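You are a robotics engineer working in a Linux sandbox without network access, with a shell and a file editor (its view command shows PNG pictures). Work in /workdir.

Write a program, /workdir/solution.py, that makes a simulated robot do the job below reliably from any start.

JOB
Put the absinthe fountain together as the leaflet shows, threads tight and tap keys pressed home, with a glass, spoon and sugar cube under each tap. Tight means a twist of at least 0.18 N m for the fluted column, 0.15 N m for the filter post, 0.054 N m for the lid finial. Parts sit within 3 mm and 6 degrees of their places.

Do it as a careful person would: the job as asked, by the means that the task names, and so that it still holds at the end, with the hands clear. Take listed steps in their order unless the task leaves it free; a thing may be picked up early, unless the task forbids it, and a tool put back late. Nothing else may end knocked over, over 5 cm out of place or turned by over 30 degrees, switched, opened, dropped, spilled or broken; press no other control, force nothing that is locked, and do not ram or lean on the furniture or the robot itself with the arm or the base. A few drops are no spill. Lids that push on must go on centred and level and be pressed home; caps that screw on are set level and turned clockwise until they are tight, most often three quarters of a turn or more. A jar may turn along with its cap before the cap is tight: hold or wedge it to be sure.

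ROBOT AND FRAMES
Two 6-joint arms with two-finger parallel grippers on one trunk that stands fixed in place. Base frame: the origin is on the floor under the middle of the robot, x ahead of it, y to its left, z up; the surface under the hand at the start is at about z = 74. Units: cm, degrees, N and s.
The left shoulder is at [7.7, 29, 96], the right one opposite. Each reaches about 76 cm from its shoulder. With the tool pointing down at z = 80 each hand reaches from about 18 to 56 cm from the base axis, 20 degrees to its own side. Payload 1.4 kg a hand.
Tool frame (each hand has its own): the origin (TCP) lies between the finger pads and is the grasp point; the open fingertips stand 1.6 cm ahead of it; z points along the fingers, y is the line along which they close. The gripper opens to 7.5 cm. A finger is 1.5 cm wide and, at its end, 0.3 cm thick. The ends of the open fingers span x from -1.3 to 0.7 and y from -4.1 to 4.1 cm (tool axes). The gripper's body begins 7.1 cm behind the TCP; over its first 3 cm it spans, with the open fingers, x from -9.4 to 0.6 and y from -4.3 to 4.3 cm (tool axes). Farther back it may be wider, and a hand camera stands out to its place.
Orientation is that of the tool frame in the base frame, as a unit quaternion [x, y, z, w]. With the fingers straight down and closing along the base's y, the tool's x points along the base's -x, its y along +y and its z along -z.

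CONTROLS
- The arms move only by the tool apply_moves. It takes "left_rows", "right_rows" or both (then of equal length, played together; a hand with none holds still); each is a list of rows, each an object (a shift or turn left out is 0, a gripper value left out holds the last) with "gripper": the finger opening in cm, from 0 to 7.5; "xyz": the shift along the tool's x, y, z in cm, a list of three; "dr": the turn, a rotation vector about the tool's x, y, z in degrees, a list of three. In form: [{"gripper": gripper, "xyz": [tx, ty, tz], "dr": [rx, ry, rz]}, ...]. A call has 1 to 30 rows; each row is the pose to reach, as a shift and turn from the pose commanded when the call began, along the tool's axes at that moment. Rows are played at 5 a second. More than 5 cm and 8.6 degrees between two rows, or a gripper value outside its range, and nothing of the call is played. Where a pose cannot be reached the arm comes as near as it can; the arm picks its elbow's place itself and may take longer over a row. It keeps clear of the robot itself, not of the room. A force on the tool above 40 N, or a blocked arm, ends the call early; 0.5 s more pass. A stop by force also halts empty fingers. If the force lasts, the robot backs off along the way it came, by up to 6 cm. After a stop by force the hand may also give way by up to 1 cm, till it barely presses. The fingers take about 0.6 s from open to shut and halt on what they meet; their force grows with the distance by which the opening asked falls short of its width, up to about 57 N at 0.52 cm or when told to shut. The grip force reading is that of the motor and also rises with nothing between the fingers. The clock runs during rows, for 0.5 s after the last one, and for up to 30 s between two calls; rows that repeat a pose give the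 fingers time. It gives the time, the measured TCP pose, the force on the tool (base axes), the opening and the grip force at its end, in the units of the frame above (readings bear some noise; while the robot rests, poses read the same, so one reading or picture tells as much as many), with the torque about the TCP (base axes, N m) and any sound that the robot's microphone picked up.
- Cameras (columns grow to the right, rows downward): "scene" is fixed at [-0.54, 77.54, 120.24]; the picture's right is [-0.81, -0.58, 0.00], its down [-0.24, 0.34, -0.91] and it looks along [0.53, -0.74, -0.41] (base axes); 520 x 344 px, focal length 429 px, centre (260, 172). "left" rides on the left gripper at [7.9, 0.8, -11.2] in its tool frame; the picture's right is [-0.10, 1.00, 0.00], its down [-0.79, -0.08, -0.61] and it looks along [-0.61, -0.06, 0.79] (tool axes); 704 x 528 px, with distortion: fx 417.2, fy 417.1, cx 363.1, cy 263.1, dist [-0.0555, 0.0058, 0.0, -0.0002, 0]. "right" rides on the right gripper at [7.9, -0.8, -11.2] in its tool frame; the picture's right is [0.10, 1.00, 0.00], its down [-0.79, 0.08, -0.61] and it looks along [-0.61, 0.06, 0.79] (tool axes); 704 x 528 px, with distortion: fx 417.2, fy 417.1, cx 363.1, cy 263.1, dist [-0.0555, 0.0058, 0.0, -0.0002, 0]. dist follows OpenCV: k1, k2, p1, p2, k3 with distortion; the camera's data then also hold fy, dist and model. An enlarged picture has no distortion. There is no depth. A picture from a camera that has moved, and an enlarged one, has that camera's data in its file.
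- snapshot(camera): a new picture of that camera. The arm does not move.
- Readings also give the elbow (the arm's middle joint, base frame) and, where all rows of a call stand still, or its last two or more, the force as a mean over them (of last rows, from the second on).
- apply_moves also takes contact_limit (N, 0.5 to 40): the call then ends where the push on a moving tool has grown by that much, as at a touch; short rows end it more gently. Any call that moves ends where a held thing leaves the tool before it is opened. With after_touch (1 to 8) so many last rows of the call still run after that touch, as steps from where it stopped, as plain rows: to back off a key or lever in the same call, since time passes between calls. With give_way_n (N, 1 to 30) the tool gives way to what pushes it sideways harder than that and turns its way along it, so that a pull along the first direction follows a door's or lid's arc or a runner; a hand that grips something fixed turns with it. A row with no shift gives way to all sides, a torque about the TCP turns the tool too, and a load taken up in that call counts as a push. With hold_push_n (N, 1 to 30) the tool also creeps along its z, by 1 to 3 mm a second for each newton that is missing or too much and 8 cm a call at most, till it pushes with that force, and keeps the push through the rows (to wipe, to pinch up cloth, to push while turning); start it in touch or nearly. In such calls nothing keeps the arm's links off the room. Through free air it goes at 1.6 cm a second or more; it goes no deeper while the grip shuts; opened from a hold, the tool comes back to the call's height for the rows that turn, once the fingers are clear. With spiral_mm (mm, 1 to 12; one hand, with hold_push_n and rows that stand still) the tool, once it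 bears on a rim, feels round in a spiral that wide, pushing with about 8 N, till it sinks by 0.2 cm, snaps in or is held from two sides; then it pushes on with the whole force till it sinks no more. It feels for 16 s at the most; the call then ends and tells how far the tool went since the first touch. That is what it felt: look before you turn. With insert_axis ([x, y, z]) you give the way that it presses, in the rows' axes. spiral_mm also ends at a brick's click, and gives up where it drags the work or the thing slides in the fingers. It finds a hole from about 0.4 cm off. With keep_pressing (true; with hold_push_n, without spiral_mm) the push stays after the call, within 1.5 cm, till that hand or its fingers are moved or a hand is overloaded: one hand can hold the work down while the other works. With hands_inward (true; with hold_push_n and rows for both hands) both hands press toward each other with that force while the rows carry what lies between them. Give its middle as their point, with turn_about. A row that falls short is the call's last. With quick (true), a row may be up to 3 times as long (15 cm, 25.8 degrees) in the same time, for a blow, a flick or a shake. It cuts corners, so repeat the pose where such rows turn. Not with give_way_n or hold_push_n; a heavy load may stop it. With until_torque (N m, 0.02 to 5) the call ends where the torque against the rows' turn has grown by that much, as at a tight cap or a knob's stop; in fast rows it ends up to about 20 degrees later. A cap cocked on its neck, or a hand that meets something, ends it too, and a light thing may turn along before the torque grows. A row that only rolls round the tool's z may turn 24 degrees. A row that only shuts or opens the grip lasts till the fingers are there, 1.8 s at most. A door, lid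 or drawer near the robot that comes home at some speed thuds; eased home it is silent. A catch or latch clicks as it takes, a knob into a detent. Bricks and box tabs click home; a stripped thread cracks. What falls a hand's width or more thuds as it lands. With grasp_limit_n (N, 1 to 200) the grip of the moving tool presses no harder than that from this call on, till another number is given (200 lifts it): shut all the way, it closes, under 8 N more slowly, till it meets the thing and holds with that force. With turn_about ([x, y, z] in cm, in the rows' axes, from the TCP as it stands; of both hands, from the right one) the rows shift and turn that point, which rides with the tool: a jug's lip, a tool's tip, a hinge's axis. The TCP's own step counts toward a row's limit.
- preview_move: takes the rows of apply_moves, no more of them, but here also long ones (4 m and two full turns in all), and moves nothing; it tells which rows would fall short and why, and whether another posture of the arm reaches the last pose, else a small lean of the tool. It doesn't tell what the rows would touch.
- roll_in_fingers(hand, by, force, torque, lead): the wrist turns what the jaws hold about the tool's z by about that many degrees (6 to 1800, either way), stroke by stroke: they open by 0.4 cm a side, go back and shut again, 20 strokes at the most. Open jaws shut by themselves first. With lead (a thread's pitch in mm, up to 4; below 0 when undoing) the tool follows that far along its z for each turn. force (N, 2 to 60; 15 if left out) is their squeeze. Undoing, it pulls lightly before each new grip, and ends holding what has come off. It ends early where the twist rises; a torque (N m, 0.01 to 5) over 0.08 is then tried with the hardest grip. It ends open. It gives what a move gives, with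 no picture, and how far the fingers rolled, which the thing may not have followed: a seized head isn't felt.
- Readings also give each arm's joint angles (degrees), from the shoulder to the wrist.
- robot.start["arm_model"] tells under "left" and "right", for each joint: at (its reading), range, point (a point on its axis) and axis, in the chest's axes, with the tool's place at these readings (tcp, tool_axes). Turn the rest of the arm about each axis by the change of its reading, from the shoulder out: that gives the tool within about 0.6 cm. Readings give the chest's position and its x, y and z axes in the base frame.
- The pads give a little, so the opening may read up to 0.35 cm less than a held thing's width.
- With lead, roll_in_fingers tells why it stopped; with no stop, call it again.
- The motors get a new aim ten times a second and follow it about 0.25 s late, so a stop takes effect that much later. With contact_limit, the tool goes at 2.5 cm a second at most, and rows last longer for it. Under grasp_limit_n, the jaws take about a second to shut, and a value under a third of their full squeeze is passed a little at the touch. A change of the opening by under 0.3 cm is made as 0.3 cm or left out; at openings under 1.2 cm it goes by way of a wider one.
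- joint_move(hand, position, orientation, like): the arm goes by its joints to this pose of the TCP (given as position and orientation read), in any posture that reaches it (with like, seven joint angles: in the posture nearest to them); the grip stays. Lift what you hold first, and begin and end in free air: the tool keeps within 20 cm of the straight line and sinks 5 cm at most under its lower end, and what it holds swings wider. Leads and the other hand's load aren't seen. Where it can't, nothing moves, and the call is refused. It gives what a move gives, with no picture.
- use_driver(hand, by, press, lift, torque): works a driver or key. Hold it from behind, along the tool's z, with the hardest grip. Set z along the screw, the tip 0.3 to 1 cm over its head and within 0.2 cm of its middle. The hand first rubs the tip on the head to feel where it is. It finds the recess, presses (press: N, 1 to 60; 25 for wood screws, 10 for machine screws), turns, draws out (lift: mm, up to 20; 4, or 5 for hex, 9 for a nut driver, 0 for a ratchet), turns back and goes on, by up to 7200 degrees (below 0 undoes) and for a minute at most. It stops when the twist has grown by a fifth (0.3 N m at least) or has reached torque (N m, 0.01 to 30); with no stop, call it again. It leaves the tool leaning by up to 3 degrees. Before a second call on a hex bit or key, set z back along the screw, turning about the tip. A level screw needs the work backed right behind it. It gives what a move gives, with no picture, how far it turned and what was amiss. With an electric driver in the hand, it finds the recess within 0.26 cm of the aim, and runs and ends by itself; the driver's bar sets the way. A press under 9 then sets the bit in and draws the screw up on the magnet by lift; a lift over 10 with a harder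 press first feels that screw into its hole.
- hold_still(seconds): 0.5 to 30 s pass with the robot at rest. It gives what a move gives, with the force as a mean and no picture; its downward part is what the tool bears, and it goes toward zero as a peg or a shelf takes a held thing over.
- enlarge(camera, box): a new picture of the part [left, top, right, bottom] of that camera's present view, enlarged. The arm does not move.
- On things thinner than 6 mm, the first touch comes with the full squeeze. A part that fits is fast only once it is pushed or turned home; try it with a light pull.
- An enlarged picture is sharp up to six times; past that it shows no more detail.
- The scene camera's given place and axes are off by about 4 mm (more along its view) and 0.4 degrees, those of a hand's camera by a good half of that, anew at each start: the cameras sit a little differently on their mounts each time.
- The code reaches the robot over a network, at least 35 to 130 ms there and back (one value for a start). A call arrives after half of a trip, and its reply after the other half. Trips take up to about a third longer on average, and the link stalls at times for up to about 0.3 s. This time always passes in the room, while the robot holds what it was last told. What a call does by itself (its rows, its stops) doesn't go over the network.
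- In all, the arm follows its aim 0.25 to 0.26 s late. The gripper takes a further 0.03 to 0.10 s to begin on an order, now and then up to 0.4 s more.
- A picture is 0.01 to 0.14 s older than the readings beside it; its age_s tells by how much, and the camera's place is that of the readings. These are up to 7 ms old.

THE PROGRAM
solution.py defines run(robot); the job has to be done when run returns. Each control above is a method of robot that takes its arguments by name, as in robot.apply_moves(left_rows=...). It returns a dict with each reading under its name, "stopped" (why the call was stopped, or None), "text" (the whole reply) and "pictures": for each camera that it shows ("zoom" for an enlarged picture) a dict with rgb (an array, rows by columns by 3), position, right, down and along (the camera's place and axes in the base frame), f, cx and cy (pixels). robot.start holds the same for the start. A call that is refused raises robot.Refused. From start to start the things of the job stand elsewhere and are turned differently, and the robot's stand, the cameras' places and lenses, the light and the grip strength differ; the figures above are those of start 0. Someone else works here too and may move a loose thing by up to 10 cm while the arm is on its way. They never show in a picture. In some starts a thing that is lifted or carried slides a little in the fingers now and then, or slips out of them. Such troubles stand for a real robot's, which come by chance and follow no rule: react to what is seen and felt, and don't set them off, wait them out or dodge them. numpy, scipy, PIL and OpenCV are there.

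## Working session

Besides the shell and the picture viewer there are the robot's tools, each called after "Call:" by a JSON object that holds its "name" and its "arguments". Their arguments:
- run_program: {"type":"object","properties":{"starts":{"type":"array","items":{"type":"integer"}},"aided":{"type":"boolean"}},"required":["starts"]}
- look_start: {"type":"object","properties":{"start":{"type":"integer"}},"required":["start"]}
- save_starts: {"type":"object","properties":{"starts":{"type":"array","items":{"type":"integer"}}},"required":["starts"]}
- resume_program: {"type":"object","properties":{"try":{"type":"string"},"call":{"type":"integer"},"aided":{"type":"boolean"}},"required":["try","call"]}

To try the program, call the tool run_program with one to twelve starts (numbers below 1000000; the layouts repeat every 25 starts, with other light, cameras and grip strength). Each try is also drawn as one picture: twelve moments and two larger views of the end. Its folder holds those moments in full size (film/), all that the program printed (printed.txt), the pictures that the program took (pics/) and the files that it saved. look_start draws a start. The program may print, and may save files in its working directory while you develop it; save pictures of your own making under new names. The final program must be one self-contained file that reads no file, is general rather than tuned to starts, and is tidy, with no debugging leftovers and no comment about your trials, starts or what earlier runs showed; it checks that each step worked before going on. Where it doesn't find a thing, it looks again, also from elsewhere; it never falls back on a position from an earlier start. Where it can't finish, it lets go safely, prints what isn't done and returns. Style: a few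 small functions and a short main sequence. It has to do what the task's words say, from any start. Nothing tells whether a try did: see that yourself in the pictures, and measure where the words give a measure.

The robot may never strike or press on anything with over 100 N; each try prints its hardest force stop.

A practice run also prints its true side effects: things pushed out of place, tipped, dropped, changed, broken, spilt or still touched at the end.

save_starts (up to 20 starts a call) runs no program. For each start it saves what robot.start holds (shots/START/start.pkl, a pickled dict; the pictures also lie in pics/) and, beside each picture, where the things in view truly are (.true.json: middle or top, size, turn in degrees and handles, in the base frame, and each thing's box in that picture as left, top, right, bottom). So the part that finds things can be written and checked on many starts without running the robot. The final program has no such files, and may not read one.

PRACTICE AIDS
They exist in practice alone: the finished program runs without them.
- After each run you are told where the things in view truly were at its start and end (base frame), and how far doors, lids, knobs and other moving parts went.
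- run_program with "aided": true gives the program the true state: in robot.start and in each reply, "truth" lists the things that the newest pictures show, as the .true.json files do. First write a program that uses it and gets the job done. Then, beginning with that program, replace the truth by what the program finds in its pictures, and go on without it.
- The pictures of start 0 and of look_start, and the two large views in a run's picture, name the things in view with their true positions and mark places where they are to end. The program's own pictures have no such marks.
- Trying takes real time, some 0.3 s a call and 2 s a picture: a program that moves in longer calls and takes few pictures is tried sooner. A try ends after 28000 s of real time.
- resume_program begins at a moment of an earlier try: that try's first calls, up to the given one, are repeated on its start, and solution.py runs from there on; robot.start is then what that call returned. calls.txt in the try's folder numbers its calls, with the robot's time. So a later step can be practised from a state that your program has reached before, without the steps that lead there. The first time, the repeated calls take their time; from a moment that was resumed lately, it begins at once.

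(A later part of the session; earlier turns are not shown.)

```bash
cd /workdir; wc -l src/*.py; cat src/a_head.py src/b_shapes.py src/c_arm.py src/d_filter.py
```

```text
   123 src/a_head.py
   216 src/b_shapes.py
   104 src/c_arm.py
   145 src/d_filter.py
   130 src/e_vision.py
   307 src/f_motion.py
   185 src/g_world.py
   344 src/h_find.py
   255 src/k_plan.py
   364 src/m_hands.py
   192 src/r_job.py
  2365 total
"""Puts the absinthe fountain together.

Every part has a small solid model. The models' edges are fitted to the camera pictures, and one
Kalman filter holds the places of the parts together with the errors of the arms and cameras.
Lengths are in cm, angles in degrees, forces in N; poses are 4 x 4 matrices.
"""
import collections
import contextlib
import itertools

import cv2
import numpy as np
from scipy.spatial import ConvexHull, cKDTree
from scipy.spatial.transform import Rotation

cv2.setNumThreads(1)
RNG = np.random.default_rng(0)
TABLE = 74.0
UP = np.array([0.0, 0.0, 1.0])


class Failed(Exception):
    """A step did not work out."""


class Lost(Failed):
    """A thing is not where it was believed to be."""

    def __init__(self, thing, message):
        super().__init__(message)
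        self.thing = thing


class Blocked(Failed):
    """There is no way to do a step; nothing has moved."""


class Resisted(Failed):
    """A turn met the twist that it was to stop at."""


# ---------------------------------------------------------------- poses

def norm(v):
    return float(np.linalg.norm(v))


def unit(v):
    return v / np.maximum(np.linalg.norm(v, axis=-1, keepdims=True), 1e-9)


def pose(p=(0, 0, 0), turn=(0, 0, 0)):
    """The pose at p, turned by a rotation vector."""
    T = np.eye(4)
    T[:3, :3] = cv2.Rodrigues(np.radians(np.asarray(turn, float)))[0]
    T[:3, 3] = p
    return T


def spin(angle):
    return pose(turn=(0, 0, angle))


def rise(height):
    return pose((0, 0, height))


def inv(T):
    out = np.eye(4)
    out[:3, :3] = T[:3, :3].T
    out[:3, 3] = -T[:3, :3].T @ T[:3, 3]
    return out


def apply(T, points):
    return np.asarray(points, float) @ T[:3, :3].T + T[:3, 3]


def moved(T, p):
    """T with its origin at p."""
    out = T.copy()
    out[:3, 3] = p
    return out


def turn_of(T):
    return Rotation.from_matrix(T[:3, :3]).as_rotvec(degrees=True)


def twist(x):
    """The pose for a small turn x[:3] and shift x[3:]."""
    return pose(x[3:], x[:3])


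def untwist(T):
    return np.r_[turn_of(T), T[:3, 3]]


def adjoint(T):
    """Carries a twist from T's own axes to its parent's."""
    R, (x, y, z) = T[:3, :3], T[:3, 3]
    A = np.zeros((6, 6))
    A[:3, :3] = A[3:, 3:] = R
    A[3:, :3] = np.radians([[0, -z, y], [z, 0, -x], [-y, x, 0]]) @ R
    return A


def heading(v):
    return np.degrees(np.arctan2(v[1], v[0]))


def wrap(angle, period=360):
    return (angle + period / 2) % period - period / 2


def lean(T):
    """How far T's z is from upright."""
    return np.degrees(np.arccos(np.clip(T[2, 2], -1, 1)))


def aimed(p, yaw, pitch, roll=0):
    """The tool at p, heading along yaw and pointing pitch below the horizon."""
    return pose(p, (0, 0, yaw)) @ pose(turn=(0, 90 + pitch, 0)) @ spin(roll)


# ---------------------------------------------------------------- solid models

def along(a, b, step):
    """Points spread over the line from a to b."""
    n = max(1, int(round(norm(np.subtract(b, a)) / step)))
    return np.asarray(a, float) + np.outer((np.arange(n) + 0.5) / n, np.subtract(b, a))


def circle(r, z=0.0, x=0.0, y=0.0, n=40):
    a = np.linspace(0, 2 * np.pi, n + 1)
    return np.c_[x + r * np.cos(a), y + r * np.sin(a), np.full(n + 1, z)]


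class Lathe:
    """A turned solid. Its outline (r, z) runs from the bottom outward, up and back in."""

    def __init__(self, outline, at=None, step=0.2):
        self.at, self.step = np.eye(4) if at is None else at, step
        self.outline = rz = np.array(outline, float)
        run = np.diff(rz, axis=0)
        self.normals = unit(np.c_[run[:, 1], -run[:, 0]])
        faces = np.r_[self.normals[:1], self.normals, self.normals[-1:]]
        rings = []
        for (r, z), a, b in zip(rz, faces, faces[1:]):
            if r > 0.1:
                out = circle(1, n=int(np.clip(6.3 * r / step, 14, 80)))[:-1]
                rings.append(np.c_[out * r + z * UP, np.cross(UP, out), out * a[0] + a[1] * UP,
                                   out * b[0] + b[1] * UP, np.full(len(out), a @ b < 0.8)])
        self.creases = np.concatenate(rings)
        sides = [(along(a, b, step), n, unit(b - a)) for a, b, n in zip(rz, rz[1:], self.normals) if abs(n[0]) > 0.3]
        self.sides = np.concatenate([np.c_[p, np.tile(np.r_[n, t], (len(p), 1))] for p, n, t in sides])

    def limbs(self, eye):
        """Where the round sides turn away from the eye: points, directions, normals."""
        r, z, nr, nz, tr, tz = self.sides.T
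        c = (nr * r - nz * (eye[2] - z)) / (nr * (norm(eye[:2]) + 1e-6))
        out = []
        for sign in (1, -1):
            a = np.arctan2(eye[1], eye[0]) + sign * np.arccos(np.clip(c, -1, 1))
            x, y = np.cos(a), np.sin(a)
            out.append(np.c_[r * x, r * y, z, tr * x, tr * y, tz, nr * x, nr * y, nz][abs(c) < 1])
        return np.concatenate(out)

    def hides(self, points, eye):
        """How many of its walls lie between each point and the eye."""
        d = eye - points
        (r0, z0), (r1, z1) = self.outline[:-1].T, self.outline[1:].T
        px, py, pz, dx, dy, dz = np.c_[points, d].T[:, :, None]
        dz1 = np.where(abs(z1 - z0) < 1e-4, 1e-4, z1 - z0)
        u0, du = (pz - z0) / dz1, dz / dz1
        ra, rb = r0 + (r1 - r0) * u0, (r1 - r0) * du
        a, b, c = dx * dx + dy * dy - rb * rb, px * dx + py * dy - ra * rb, px * px + py * py - ra * ra
        root = b * b - a * c
        t = (-b + np.sqrt(abs(root)) * np.array([1, -1])[:, None, None]) / (a + 1e-12)
        return ((root > 0) & (t > 0) & (t < 1) & (abs(u0 + t * du - 0.5) <= 0.5)).sum((0, 2))

    def surface(self, step):
        rz = np.concatenate([along(a, b, step) for a, b in zip(self.outline, self.outline[1:])] + [self.outline])
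        return np.concatenate([circle(r, z, n=int(6.3 * r / step) + 4) for r, z in rz])


class Hull:
    """A convex solid round some corners. Without `sharp`, only its outline shows."""

    def __init__(self, corners, step=0.2, sharp=True):
        self.at, self.hull = np.eye(4), ConvexHull(np.array(corners, float))
        self.planes = np.unique(self.hull.equations.round(6), axis=0)
        creases = []
        for i, face in enumerate(self.hull.simplices):
            for k, j in enumerate(self.hull.neighbors[i]):
                n, m = self.hull.equations[[i, j], :3]
                if j > i and n @ m < 0.9999:
                    a, b = self.hull.points[np.delete(face, k)]
                    p = along(a, b, step)
                    creases.append(np.c_[p, np.tile(np.r_[unit(b - a), n, m, sharp and n @ m < 0.6], (len(p), 1))])
        self.creases = np.concatenate(creases)

    def limbs(self, eye):
        return np.zeros((0, 9))

    def gap(self, points):
        """About how far the points lie outside."""
        return (points @ self.planes[:, :3].T + self.planes[:, 3]).max(-1)

    def hides(self, points, eye):
        here, there = (x @ self.planes[:, :3].T + self.planes[:, 3] for x in (points, eye))
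        t = here / (here - there + 1e-12)
        enter, leave = np.where(here > there, t, 0).max(1), np.where(here < there, t, 1).min(1)
        return (np.maximum(enter, 0) < np.minimum(leave, 1))

    def surface(self, step):
        out = []
        for a, b, c in self.hull.points[self.hull.simplices]:
            n = int(max(norm(a - b), norm(a - c), norm(b - c)) / step) + 1
            u, v = np.mgrid[:n + 1, :n + 1].reshape(2, -1) / n
            out.append((a + np.outer(u, b - a) + np.outer(v, c - a))[u + v < 1.001])
        return np.concatenate(out)


class Mark:
    """A line drawn on a face that looks along normal."""

    def __init__(self, line, normal=UP, step=0.2):
        self.at, line = np.eye(4), np.array(line, float)
        runs = [(along(a, b, step), unit(b - a)) for a, b in zip(line, line[1:])]
        self.creases = np.concatenate([np.c_[p, np.tile(np.r_[t, normal, normal, 1], (len(p), 1))] for p, t in runs])

    def limbs(self, eye):
        return np.zeros((0, 9))

    def hides(self, points, eye):
        return np.zeros(len(points), bool)

    def surface(self, step):
        return self.creases[:, :3]


def box(x, y, z, step=0.2, sharp=True):
    return Hull(list(itertools.product(x, y, z)), step, sharp)


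def thinned(points, step):
    return points[np.unique((points / step).round(), axis=0, return_index=True)[1]]


class Shape:
    """Several solids that make up one thing. Pieces in `bulk` take up room but show no edges."""

    def __init__(self, *pieces, bulk=(), clear=False, step=0.5):
        self.pieces, self.solids, self.clear = pieces, pieces + tuple(bulk), clear
        self.round = len(self.solids) == 1 and isinstance(self.solids[0], Lathe)
        self.cloud = thinned(np.concatenate([apply(s.at, s.surface(step)) for s in self.solids]), step * 0.8)
        self.middle = (self.cloud.min(0) + self.cloud.max(0)) / 2
        self.radius = np.linalg.norm(self.cloud - self.middle, axis=1).max()

    def hides(self, points, eye):
        """Which points it hides from the eye (both in its own axes). Glass shows what is in it, but distorts what is behind."""
        hidden = np.zeros(len(points), bool)
        rays = unit(points - eye)
        near = np.linalg.norm(np.cross(self.middle - eye, rays), axis=1) < self.radius + 0.3
        for s in self.solids if near.any() else ():
            hidden[near] |= s.hides(apply(inv(s.at), points[near]), apply(inv(s.at), eye)) > self.clear
        return hidden

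    def edges(self, eye):
        """The edge points that the eye sees, and the edges' directions there."""
        out = []
        for s in self.pieces:
            local, c = apply(inv(s.at), eye), s.creases
            a, b = (((local - c[:, :3]) * c[:, k:k + 3]).sum(1) > 0 for k in (6, 9))
            keep = (a != b) | ((c[:, 12] > 0) & (a | self.clear))
            e = np.r_[np.c_[c[:, :6], unit(c[:, 6:9] + c[:, 9:12])][keep], s.limbs(local)]
            out.append(np.c_[apply(s.at, e[:, :3]), e[:, 3:6] @ s.at[:3, :3].T, e[:, 6:] @ s.at[:3, :3].T])
        e = np.concatenate(out)
        e = e if self.clear else e[~self.hides(e[:, :3] + 0.04 * e[:, 6:], eye)]
        return e[:, :3], e[:, 3:6]


def spoon_shape():
    half = [(-4.6, 0), (-3.15, 1.12), (-0.4, 1.65), (0.4, 1.65), (3.15, 1.12), (4.2, 0.45), (9.5, 0.67), (10.15, 0.2)]
    rim = [(x, y, 0.2) for x, y in half] + [(x, -y, 0.2) for x, y in half[::-1]]
    slots = [Mark([(s * x + d, -w, 0.2), (s * x + d, w, 0.2)], step=0.4)
             for x, w in ((0.5, 1.0), (1.5, 0.9), (2.4, 0.6)) for s in (1, -1) for d in (0.1, -0.1)]
    blade = Hull([(x, s * y, z) for x, y in half[:6] for s in (1, -1) for z in (0, 0.15)])
    return Shape(Mark(rim), *slots, bulk=[blade, box((4.2, 10), (-0.45, 0.45), (0, 0.15))])


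def crosspiece_shape():
    tap = [(0, 0.1), (0.25, 0.1), (0.3, 0.96), (0.86, 1.4), (0.86, 3), (0.43, 3), (0.43, 1.6), (0, 1.6)]
    hub = [(0.46, 0), (1.7, 0), (1.7, 2.88), (1.58, 3), (0.46, 3), (0.46, 0)]
    arms = [Lathe([(0.38, 1.8), (0.38, 9.1)], pose((0, 0, 2.05), (0, 90 * s, 0)), 0.35) for s in (1, -1)]
    return Shape(Lathe(hub), Lathe(tap, pose((10, 0, 0))), Lathe(tap, pose((-10, 0, 0))), *arms)


def key_shape():
    paddle = [np.multiply(signs, (1.15, 0.3, 0.75) - 0.13 * inward) + 2.25 * UP
              for signs in itertools.product((1, -1), repeat=3) for inward in 1 - np.eye(3)]
    return Shape(Lathe([(0, 0), (0.27, 0), (0.4, 0.22), (0.4, 1.2), (0.7, 1.2), (0.7, 1.5), (0, 1.5)], step=0.12),
                 Hull(paddle, 0.12, sharp=False), step=0.4)


SHAPES = {
    "plinth": Shape(box((-15, 15), (-5.5, 5.5), (0, 1.6), 0.5), Mark(circle(3, 1.6, 10), step=0.5),
                    Mark(circle(3, 1.6, -10), step=0.5), Lathe([(0.39, 1.6), (0.39, 4.9), (0.3, 5), (0, 5)]), step=0.8),
    "foot": Shape(Lathe([(0.46, 0), (2.9, 0), (2.9, 0.3), (2, 0.5), (1.3, 1.1), (1.3, 2.2), (0.46, 2.2), (0.46, 0)])),
    "column": Shape(Lathe([(0, 0), (1.4, 0), (1.4, 0.6), (1.15, 0.93), (1.15, 10.2), (1.4, 10.2), (1.4, 10.8), (0.39, 10.8),
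                           (0.39, 17.45), (0.28, 17.6), (0, 17.6)], step=0.25)),
    "knop": Shape(Lathe([(0.46, 0), (1.2, 0), (1.5, 0.17), (1.6, 0.45), (1.6, 1.1), (1.5, 1.38), (1.15, 1.56), (0.46, 1.6),
                         (0.46, 0)])),
    "crosspiece": crosspiece_shape(),
    "gasket": Shape(Lathe([(0.46, 0), (1.8, 0), (1.8, 0.5), (0.46, 0.5), (0.46, 0)])),
    "stand": Shape(Lathe([(0, 0), (1.5, 0), (1.5, 0.5), (0.8, 0.5), (0.8, 1.4), (0.35, 1.4), (0.35, 2.2), (0, 2.2)])),
    "bowl": Shape(Lathe([(2.4, 0), (3.5, 0.45), (4.25, 1.3), (4.95, 4), (4.9, 4.8), (4.5, 8.2), (4.5, 9), (4.2, 9), (4.2, 8.9)],
                        step=0.35), clear=True),
    "post": Shape(Lathe([(0.44, 1), (0.44, 0), (1.2, 0), (1.2, 0.4), (0.85, 0.6), (0.85, 5.9), (1.3, 6.1), (1.3, 7.59),
                         (1.19, 7.7), (0, 7.7)])),
    "lid": Shape(Lathe([(0, 0), (4.05, 0), (4.05, 0.6), (4.65, 0.6), (4.65, 0.75), (3.2, 1.55), (0.9, 2.2), (0.9, 3.4),
                        (0.3, 3.4), (0.3, 4.3), (0.2, 4.4), (0, 4.4)], step=0.25)),
    "finial": Shape(Lathe([(0.35, 1), (0.35, 0), (1, 0), (1.11, 0.1), (1.11, 1.1), (0.66, 1.36), (0.76, 1.6), (0.87, 1.92),
                           (0.79, 2.3), (0.55, 2.7), (0, 3.2)], step=0.12)),
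    "key": key_shape(),
    "saucer": Shape(Lathe([(0, 0), (2.9, 0), (2.9, 1.4), (2.65, 1.4), (2.65, 0.3), (0, 0.3)], step=0.3)),
    "glass": Shape(Lathe([(2.42, 0), (2.42, 0.15), (0.95, 0.5), (0.72, 0.65), (0.6, 0.9), (0.6, 1.9), (0.75, 2.2), (1.15, 2.62),
                          (1.55, 3.15), (1.64, 3.5), (1.56, 4.05), (1.36, 4.55), (1.37, 4.75), (2.4, 6.3), (3.06, 10.5),
                          (2.93, 10.5), (2.93, 10.4)], step=0.3), clear=True),
    "spoon": spoon_shape(),
    "sugar": Shape(box((-0.8, 0.8), (-0.8, 0.8), (0, 1.5), 0.12)),
    "rack": Shape(box((-9.5, 9.5), (-2.5, 2.5), (0, 1.8), 0.4), Mark(circle(0.46, 1.8, 3.5, n=14)),
                  Mark(circle(0.46, 1.8, 7.5, n=14)),
                  bulk=[Lathe([(0.35, 1.8), (0.35, 2.8), (0, 2.8)], pose((x, 0, 0))) for x in (-2.2, -7.3)], step=0.7),
    "rest": Shape(box((-4.75, 4.75), (-4.75, 4.75), (0, 0.6), 0.4),
                  *[box((x - 0.38, x + 0.38), (-4.75, 4.75), (0.6, 1.5), 0.4) for x in (-3.15, 3.15)], step=0.7),
    "leaflet": Shape(Hull([(x, y, z) for x, z in ((0, 0), (14.85, 25.7), (15.3, 25.5), (15.3, 0)) for y in (-21, 21)], 1), step=1.2),
}


# ---------------------------------------------------------------- the arms' geometry
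# side is 1 for the left arm and -1 for the right; poses here are relative to the shoulder.

LIMITS = np.array([[-85, 85], [-86, 116], [30, 173], [-86, 86], [18, 162], [-116, 116]], float)
HOME_ANGLES = np.array([0, 0, 90, 90, 90, 0], float)
JOINT_POINTS = np.array([[0, 0, 0], [2, 0, 0], [2, 0, 26.4], [26.5, 0, 32.4], [26.5, 0, 25], [26.5, 0, 20]])
HOME_TOOL = pose((22.1, 0, 8.37), (0, 180, 0))
LINK_WEIGHTS = [(1, (2, 0, 13), 12), (2, (14, 0, 31), 10), (3, (27, 0, 27), 4.5), (4, (26.5, 0, 22), 4), (5, (26, 0, 16), 7)]


def joint_axes(side):
    return np.array([[0, 0, -side], [0, 1, 0], [0, 1, 0], [0, 1, 0], [side, 0, 0], [0, 0, side]], float)


def links(side, q):
    """How each link lies, as a motion from the home posture."""
    T, out = np.eye(4), []
    for point, axis, angle in zip(JOINT_POINTS, joint_axes(side), q - HOME_ANGLES):
        step = pose(turn=axis * angle)
        step[:3, 3] = point - step[:3, :3] @ point
        T = T @ step
        out.append(T)
    return np.array(out)


def forward(side, q):
    return links(side, q)[-1] @ HOME_TOOL


def joint_lines(side, frames):
    """A point on each joint's axis, and that axis."""
    return (np.einsum("nij,nj->ni", frames[:, :3, :3], JOINT_POINTS) + frames[:, :3, 3],
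            np.einsum("nij,nj->ni", frames[:, :3, :3], joint_axes(side)))


def levers(side, q, point=(0, 0, 0)):
    """How a point in tool axes moves per radian of each joint; also each joint's torque per force there."""
    frames = links(side, q)
    points, axes = joint_lines(side, frames)
    return np.cross(axes, apply(frames[-1] @ HOME_TOOL, point) - points)


def gravity_torques(side, q):
    frames, torques = links(side, q), np.zeros(6)
    points, axes = joint_lines(side, frames)
    for link, centre, weight in LINK_WEIGHTS:
        torques[:link + 1] -= weight * np.cross(axes, apply(frames[link], centre) - points)[:link + 1, 2] / 100
    return torques


def inverse(side, T):
    """The joint angles for tool poses; not numbers beyond the arm's length."""
    x, y, z, p = np.moveaxis(T[..., :3, :], (-1, -2), (0, 1))
    wrist = p - 4.4 * x - 16.63 * z
    h = np.arctan2(wrist[1], wrist[0])
    c, s = np.cos(h), np.sin(h)
    dip = (np.arctan2(c * z[0] + s * z[1], z[2]) + 1) % (2 * np.pi) - 1
    u, v = np.hypot(*wrist[:2]) - 2 - 7.4 * np.sin(dip), wrist[2] - 7.4 * np.cos(dip)
    upper, fore = 26.4, np.hypot(24.5, 6)
    bend = (u * u + v * v - upper ** 2 - fore ** 2) / (2 * upper * fore)
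    bend = np.arccos(np.where(abs(bend) < 1, bend, np.nan))
    q2 = np.arctan2(u, v) - np.arctan2(fore * np.sin(bend), upper + fore * np.cos(bend))
    q3 = bend + np.arctan2(6, 24.5)
    x0 = np.array([c * np.cos(dip), s * np.cos(dip), -np.sin(dip)])
    q5 = np.pi / 2 + side * np.arcsin(np.clip(c * z[1] - s * z[0], -1, 1))
    return np.degrees(np.stack([-side * h, q2, q3, dip - q2 - q3, q5, side * np.arctan2((y * x0).sum(0), (x * x0).sum(0))], -1))


def finger_hulls(sign):
    """One finger in tool axes, with its pad at y = 0."""
    tip = [(0.75, 0, 1.6), (0.75, 0.15, 1.6), (-0.3, 0, 1.6), (-0.3, 0.15, 1.6)]
    waist = [(0.75, 0, -1.3), (0.75, 0.62, -1.3), (-2.9, 0, -1.3), (-2.7, 0.5, -1.3)]
    knee = [(0.75, 0.05, -3.5), (0.75, 1.6, -3.5), (-4.9, 0.05, -3.5), (-4.7, 1.3, -3.5)]
    root = [(0.8, 0.2, -7), (0.8, 2.35, -7), (0.8, 2.35, -5.3), (-9.3, 0.2, -5.4), (-9.3, 2.35, -5.6), (-9.3, 2.35, -7),
            (-9.3, 0.2, -7)]
    return [Hull(np.array(a + b) * (1, sign, 1), 2) for a, b in ((tip, waist), (waist, knee), (knee, root))]


def rod(a, b, r):
    """A six-sided bar from a to b."""
    a, b = np.array(a, float), np.array(b, float)
    u = unit(np.cross(b - a, (0.1, 1, 0.2)))
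    ring = circle(r * 1.08, n=6)[:-1, :2] @ [u, unit(np.cross(b - a, u))]
    return Hull(np.r_[a + ring, b + ring], 5)


def balls(hull, step, radius):
    """Points over a hull's surface, each with the room that it needs."""
    points = thinned(hull.surface(step / 2), step)
    return np.c_[np.r_[points, hull.hull.points], np.full(len(points) + len(hull.hull.points), radius)]


FINGERS = {s: Shape(bulk=finger_hulls(s), step=2) for s in (1, -1)}
PALM = Shape(bulk=[box((-9.4, 1), (-4.3, 4.3), (-10.5, -6.2), 5), rod((-4.4, 0, -10), (-4.4, 0, -20), 2.9)], step=2)
STALK = Shape(bulk=[rod((-1.5, 0, -12), (8, 0, -12), 0.7),
                    Hull([(8.7 + x, y, -11.9 + z) for x, z in ((1.7, 0), (0, 1.7), (-1.7, 0), (0, -1.7)) for y in (-2, 2)], 5)],
              step=2)
LINKS = {1: Shape(bulk=[rod((2, 0, -8), (2, 0, 28), 4.5)], step=4), 2: Shape(bulk=[rod((0, 0, 29), (28, 0, 32.4), 4)], step=4),
         3: Shape(bulk=[rod((26.5, 0, 34), (26.5, 0, 25), 3.6), rod((29, 0, 25), (36.3, 0, 25), 3.2)], step=3)}
FINGER_BALLS = np.concatenate([balls(h, *x) for h, x in zip(FINGERS[1].solids, ((0.45, 0), (0.7, 0.1), (1.4, 0.4)))])
PALM_BALLS = np.concatenate([balls(h, 1.6, 0.5) for h in PALM.solids + STALK.solids])
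LINK_BALLS = {k: np.concatenate([balls(h, 2.2, 0.8) for h in LINKS[k].solids]) for k in (2, 3)}


# ---------------------------------------------------------------- what the robot believes

class Filter:
    """The joint uncertainty of all estimates. Each member owns some numbers and corrects itself."""

    def __init__(self):
        self.members, self.cov = [], np.zeros((0, 0))

    def add(self, member, spread):
        n = len(self.cov)
        member.slots = np.arange(n, n + len(spread))
        self.members.append(member)
        self.cov = np.pad(self.cov, (0, len(spread)))
        self.reset(member.slots, spread)

    def reset(self, slots, spread):
        """Forgets what was known of some numbers; spread holds deviations or a covariance."""
        self.cov[slots, :] = self.cov[:, slots] = 0
        self.cov[np.ix_(slots, slots)] = np.diag(np.square(spread)) if np.ndim(spread) == 1 else spread

    def loosen(self, slots, spread):
        self.cov[slots, slots] += np.square(spread)

    def save(self):
        return self.cov.copy(), [dict(vars(member)) for member in self.members]

    def restore(self, saved):
        self.cov = saved[0].copy()
        for member, state in zip(self.members, saved[1]):
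            vars(member).update(state)

    def relative(self, body, base):
        """body's pose in base's axes, and how its twist depends on the filter's numbers."""
        T, H = body.pose, np.zeros((6, len(self.cov)))
        for member, sign in ((body, 1), (base, -1)):
            while member is not None:
                H[:, member.slots] += sign * member.jacobian()
                member = member.parent
        return (T if base is None else inv(base.pose) @ T), adjoint(inv(T)) @ H

    def update(self, H, weight, pull):
        """Takes in a measurement of H's twist, given as an information matrix and vector."""
        PH = self.cov @ H.T
        gain = PH @ np.linalg.inv(np.eye(len(H)) + weight @ H @ PH)
        self.cov -= gain @ weight @ PH.T
        self.cov = (self.cov + self.cov.T) / 2
        step = gain @ pull
        for member in self.members:
            member.correct(step[member.slots])


class Body:
    """A part or a camera, at a pose relative to what carries it."""

    def __init__(self, belief, kind, local, spread, parent=None):
        self.belief, self.kind, self.shape = belief, kind, SHAPES.get(kind)
        self.local, self.parent, self.steps, self.mishaps = local, parent, 0, 0
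        belief.add(self, spread)

    @property
    def pose(self):
        return self.local if self.parent is None else self.parent.pose @ self.local

    @property
    def position(self):
        return self.pose[:3, 3]

    @property
    def centre(self):
        return apply(self.pose, self.shape.middle)

    def jacobian(self):
        return adjoint(self.pose)

    def correct(self, step):
        self.local = self.local @ twist(step)

    def doubt(self, spread, pivot=None):
        """The covariance of its twist for turns round a pivot (None: its middle) and shifts, given in its parent's axes."""
        A = adjoint(pose(self.shape.middle if pivot is None else apply(inv(self.local), pivot)) @ moved(inv(self.local), 0))
        if self.shape.round:
            A[2] = 0
        return A @ np.diag(np.square(spread)) @ A.T

    def put(self, parent, local, spread):
        """From now on it rides on parent, about there."""
        self.parent, self.local = parent, local
        self.belief.reset(self.slots, self.doubt(spread))

    def loosen(self, spread, pivot=None):
        self.belief.cov[np.ix_(self.slots, self.slots)] += self.doubt(spread, pivot)

    def hand_over(self, parent):
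        """From now on it rides on parent, where it is believed to be."""
        self.local, H = self.belief.relative(self, parent)
        self.parent, F = parent, np.eye(len(self.belief.cov))
        F[self.slots] = H
        self.belief.cov = F @ self.belief.cov @ F.T


class Joints:
    """An arm's true posture, and so its tool's pose: the readings plus fixed offsets, sag and play."""

    OFFSETS = np.array([0.6, 0.5, 0.5, 3.5, 3.5, 3.5])
    PLAY = np.array([0.06, 0.04, 0.04, 0.07, 0.1, 0.1])
    SAG = np.array([0, 0.045, 0.035, 0.28, 0.6, 0.5])
    BACKLASH = np.array([0.1, 0, 0, 0, 0, 0])

    def __init__(self, belief, side, shoulder):
        self.belief, self.side, self.parent = belief, side, shoulder
        self.offsets, self.play, self.lag, self.read = np.zeros(6), np.zeros(6), np.zeros(6), HOME_ANGLES
        belief.add(self, np.r_[self.OFFSETS, self.PLAY])

    def sense(self, read, torques=0):
        """Takes new readings. The play of a joint is forgotten as far as it has moved."""
        kept, slots = np.exp(-abs(read - self.read) / 4), self.slots[6:]
        self.belief.cov[slots, :] *= kept[:, None]
        self.belief.cov[:, slots] *= kept
        self.belief.loosen(slots, self.PLAY * np.sqrt(1 - kept ** 2))
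        self.lag = np.clip(self.lag + self.read - read, -self.BACKLASH, self.BACKLASH)
        self.read, self.play, self.torques = read, self.play * kept, torques
        self.sag = self.sag_at(read)
        self.correct(np.zeros(12))

    def sag_at(self, q):
        return self.SAG * (gravity_torques(self.side, q) + self.torques)

    def correct(self, step):
        self.offsets, self.play = self.offsets + step[:6], self.play + step[6:]
        self.angles = self.read + self.offsets + self.sag + self.play + self.lag
        self.frames = links(self.side, self.angles)

    def reading_for(self, q):
        """What the joints will read when they truly stand at q."""
        return q - self.offsets - self.sag_at(q) - self.play * np.exp(-abs(q - self.angles) / 4) - self.lag

    @property
    def pose(self):
        return self.parent.pose @ self.frames[-1] @ HOME_TOOL

    def jacobian(self):
        points, axes = joint_lines(self.side, self.frames)
        return adjoint(self.parent.pose) @ np.tile(np.r_[axes.T, np.radians(np.cross(points, axes)).T], 2)
```

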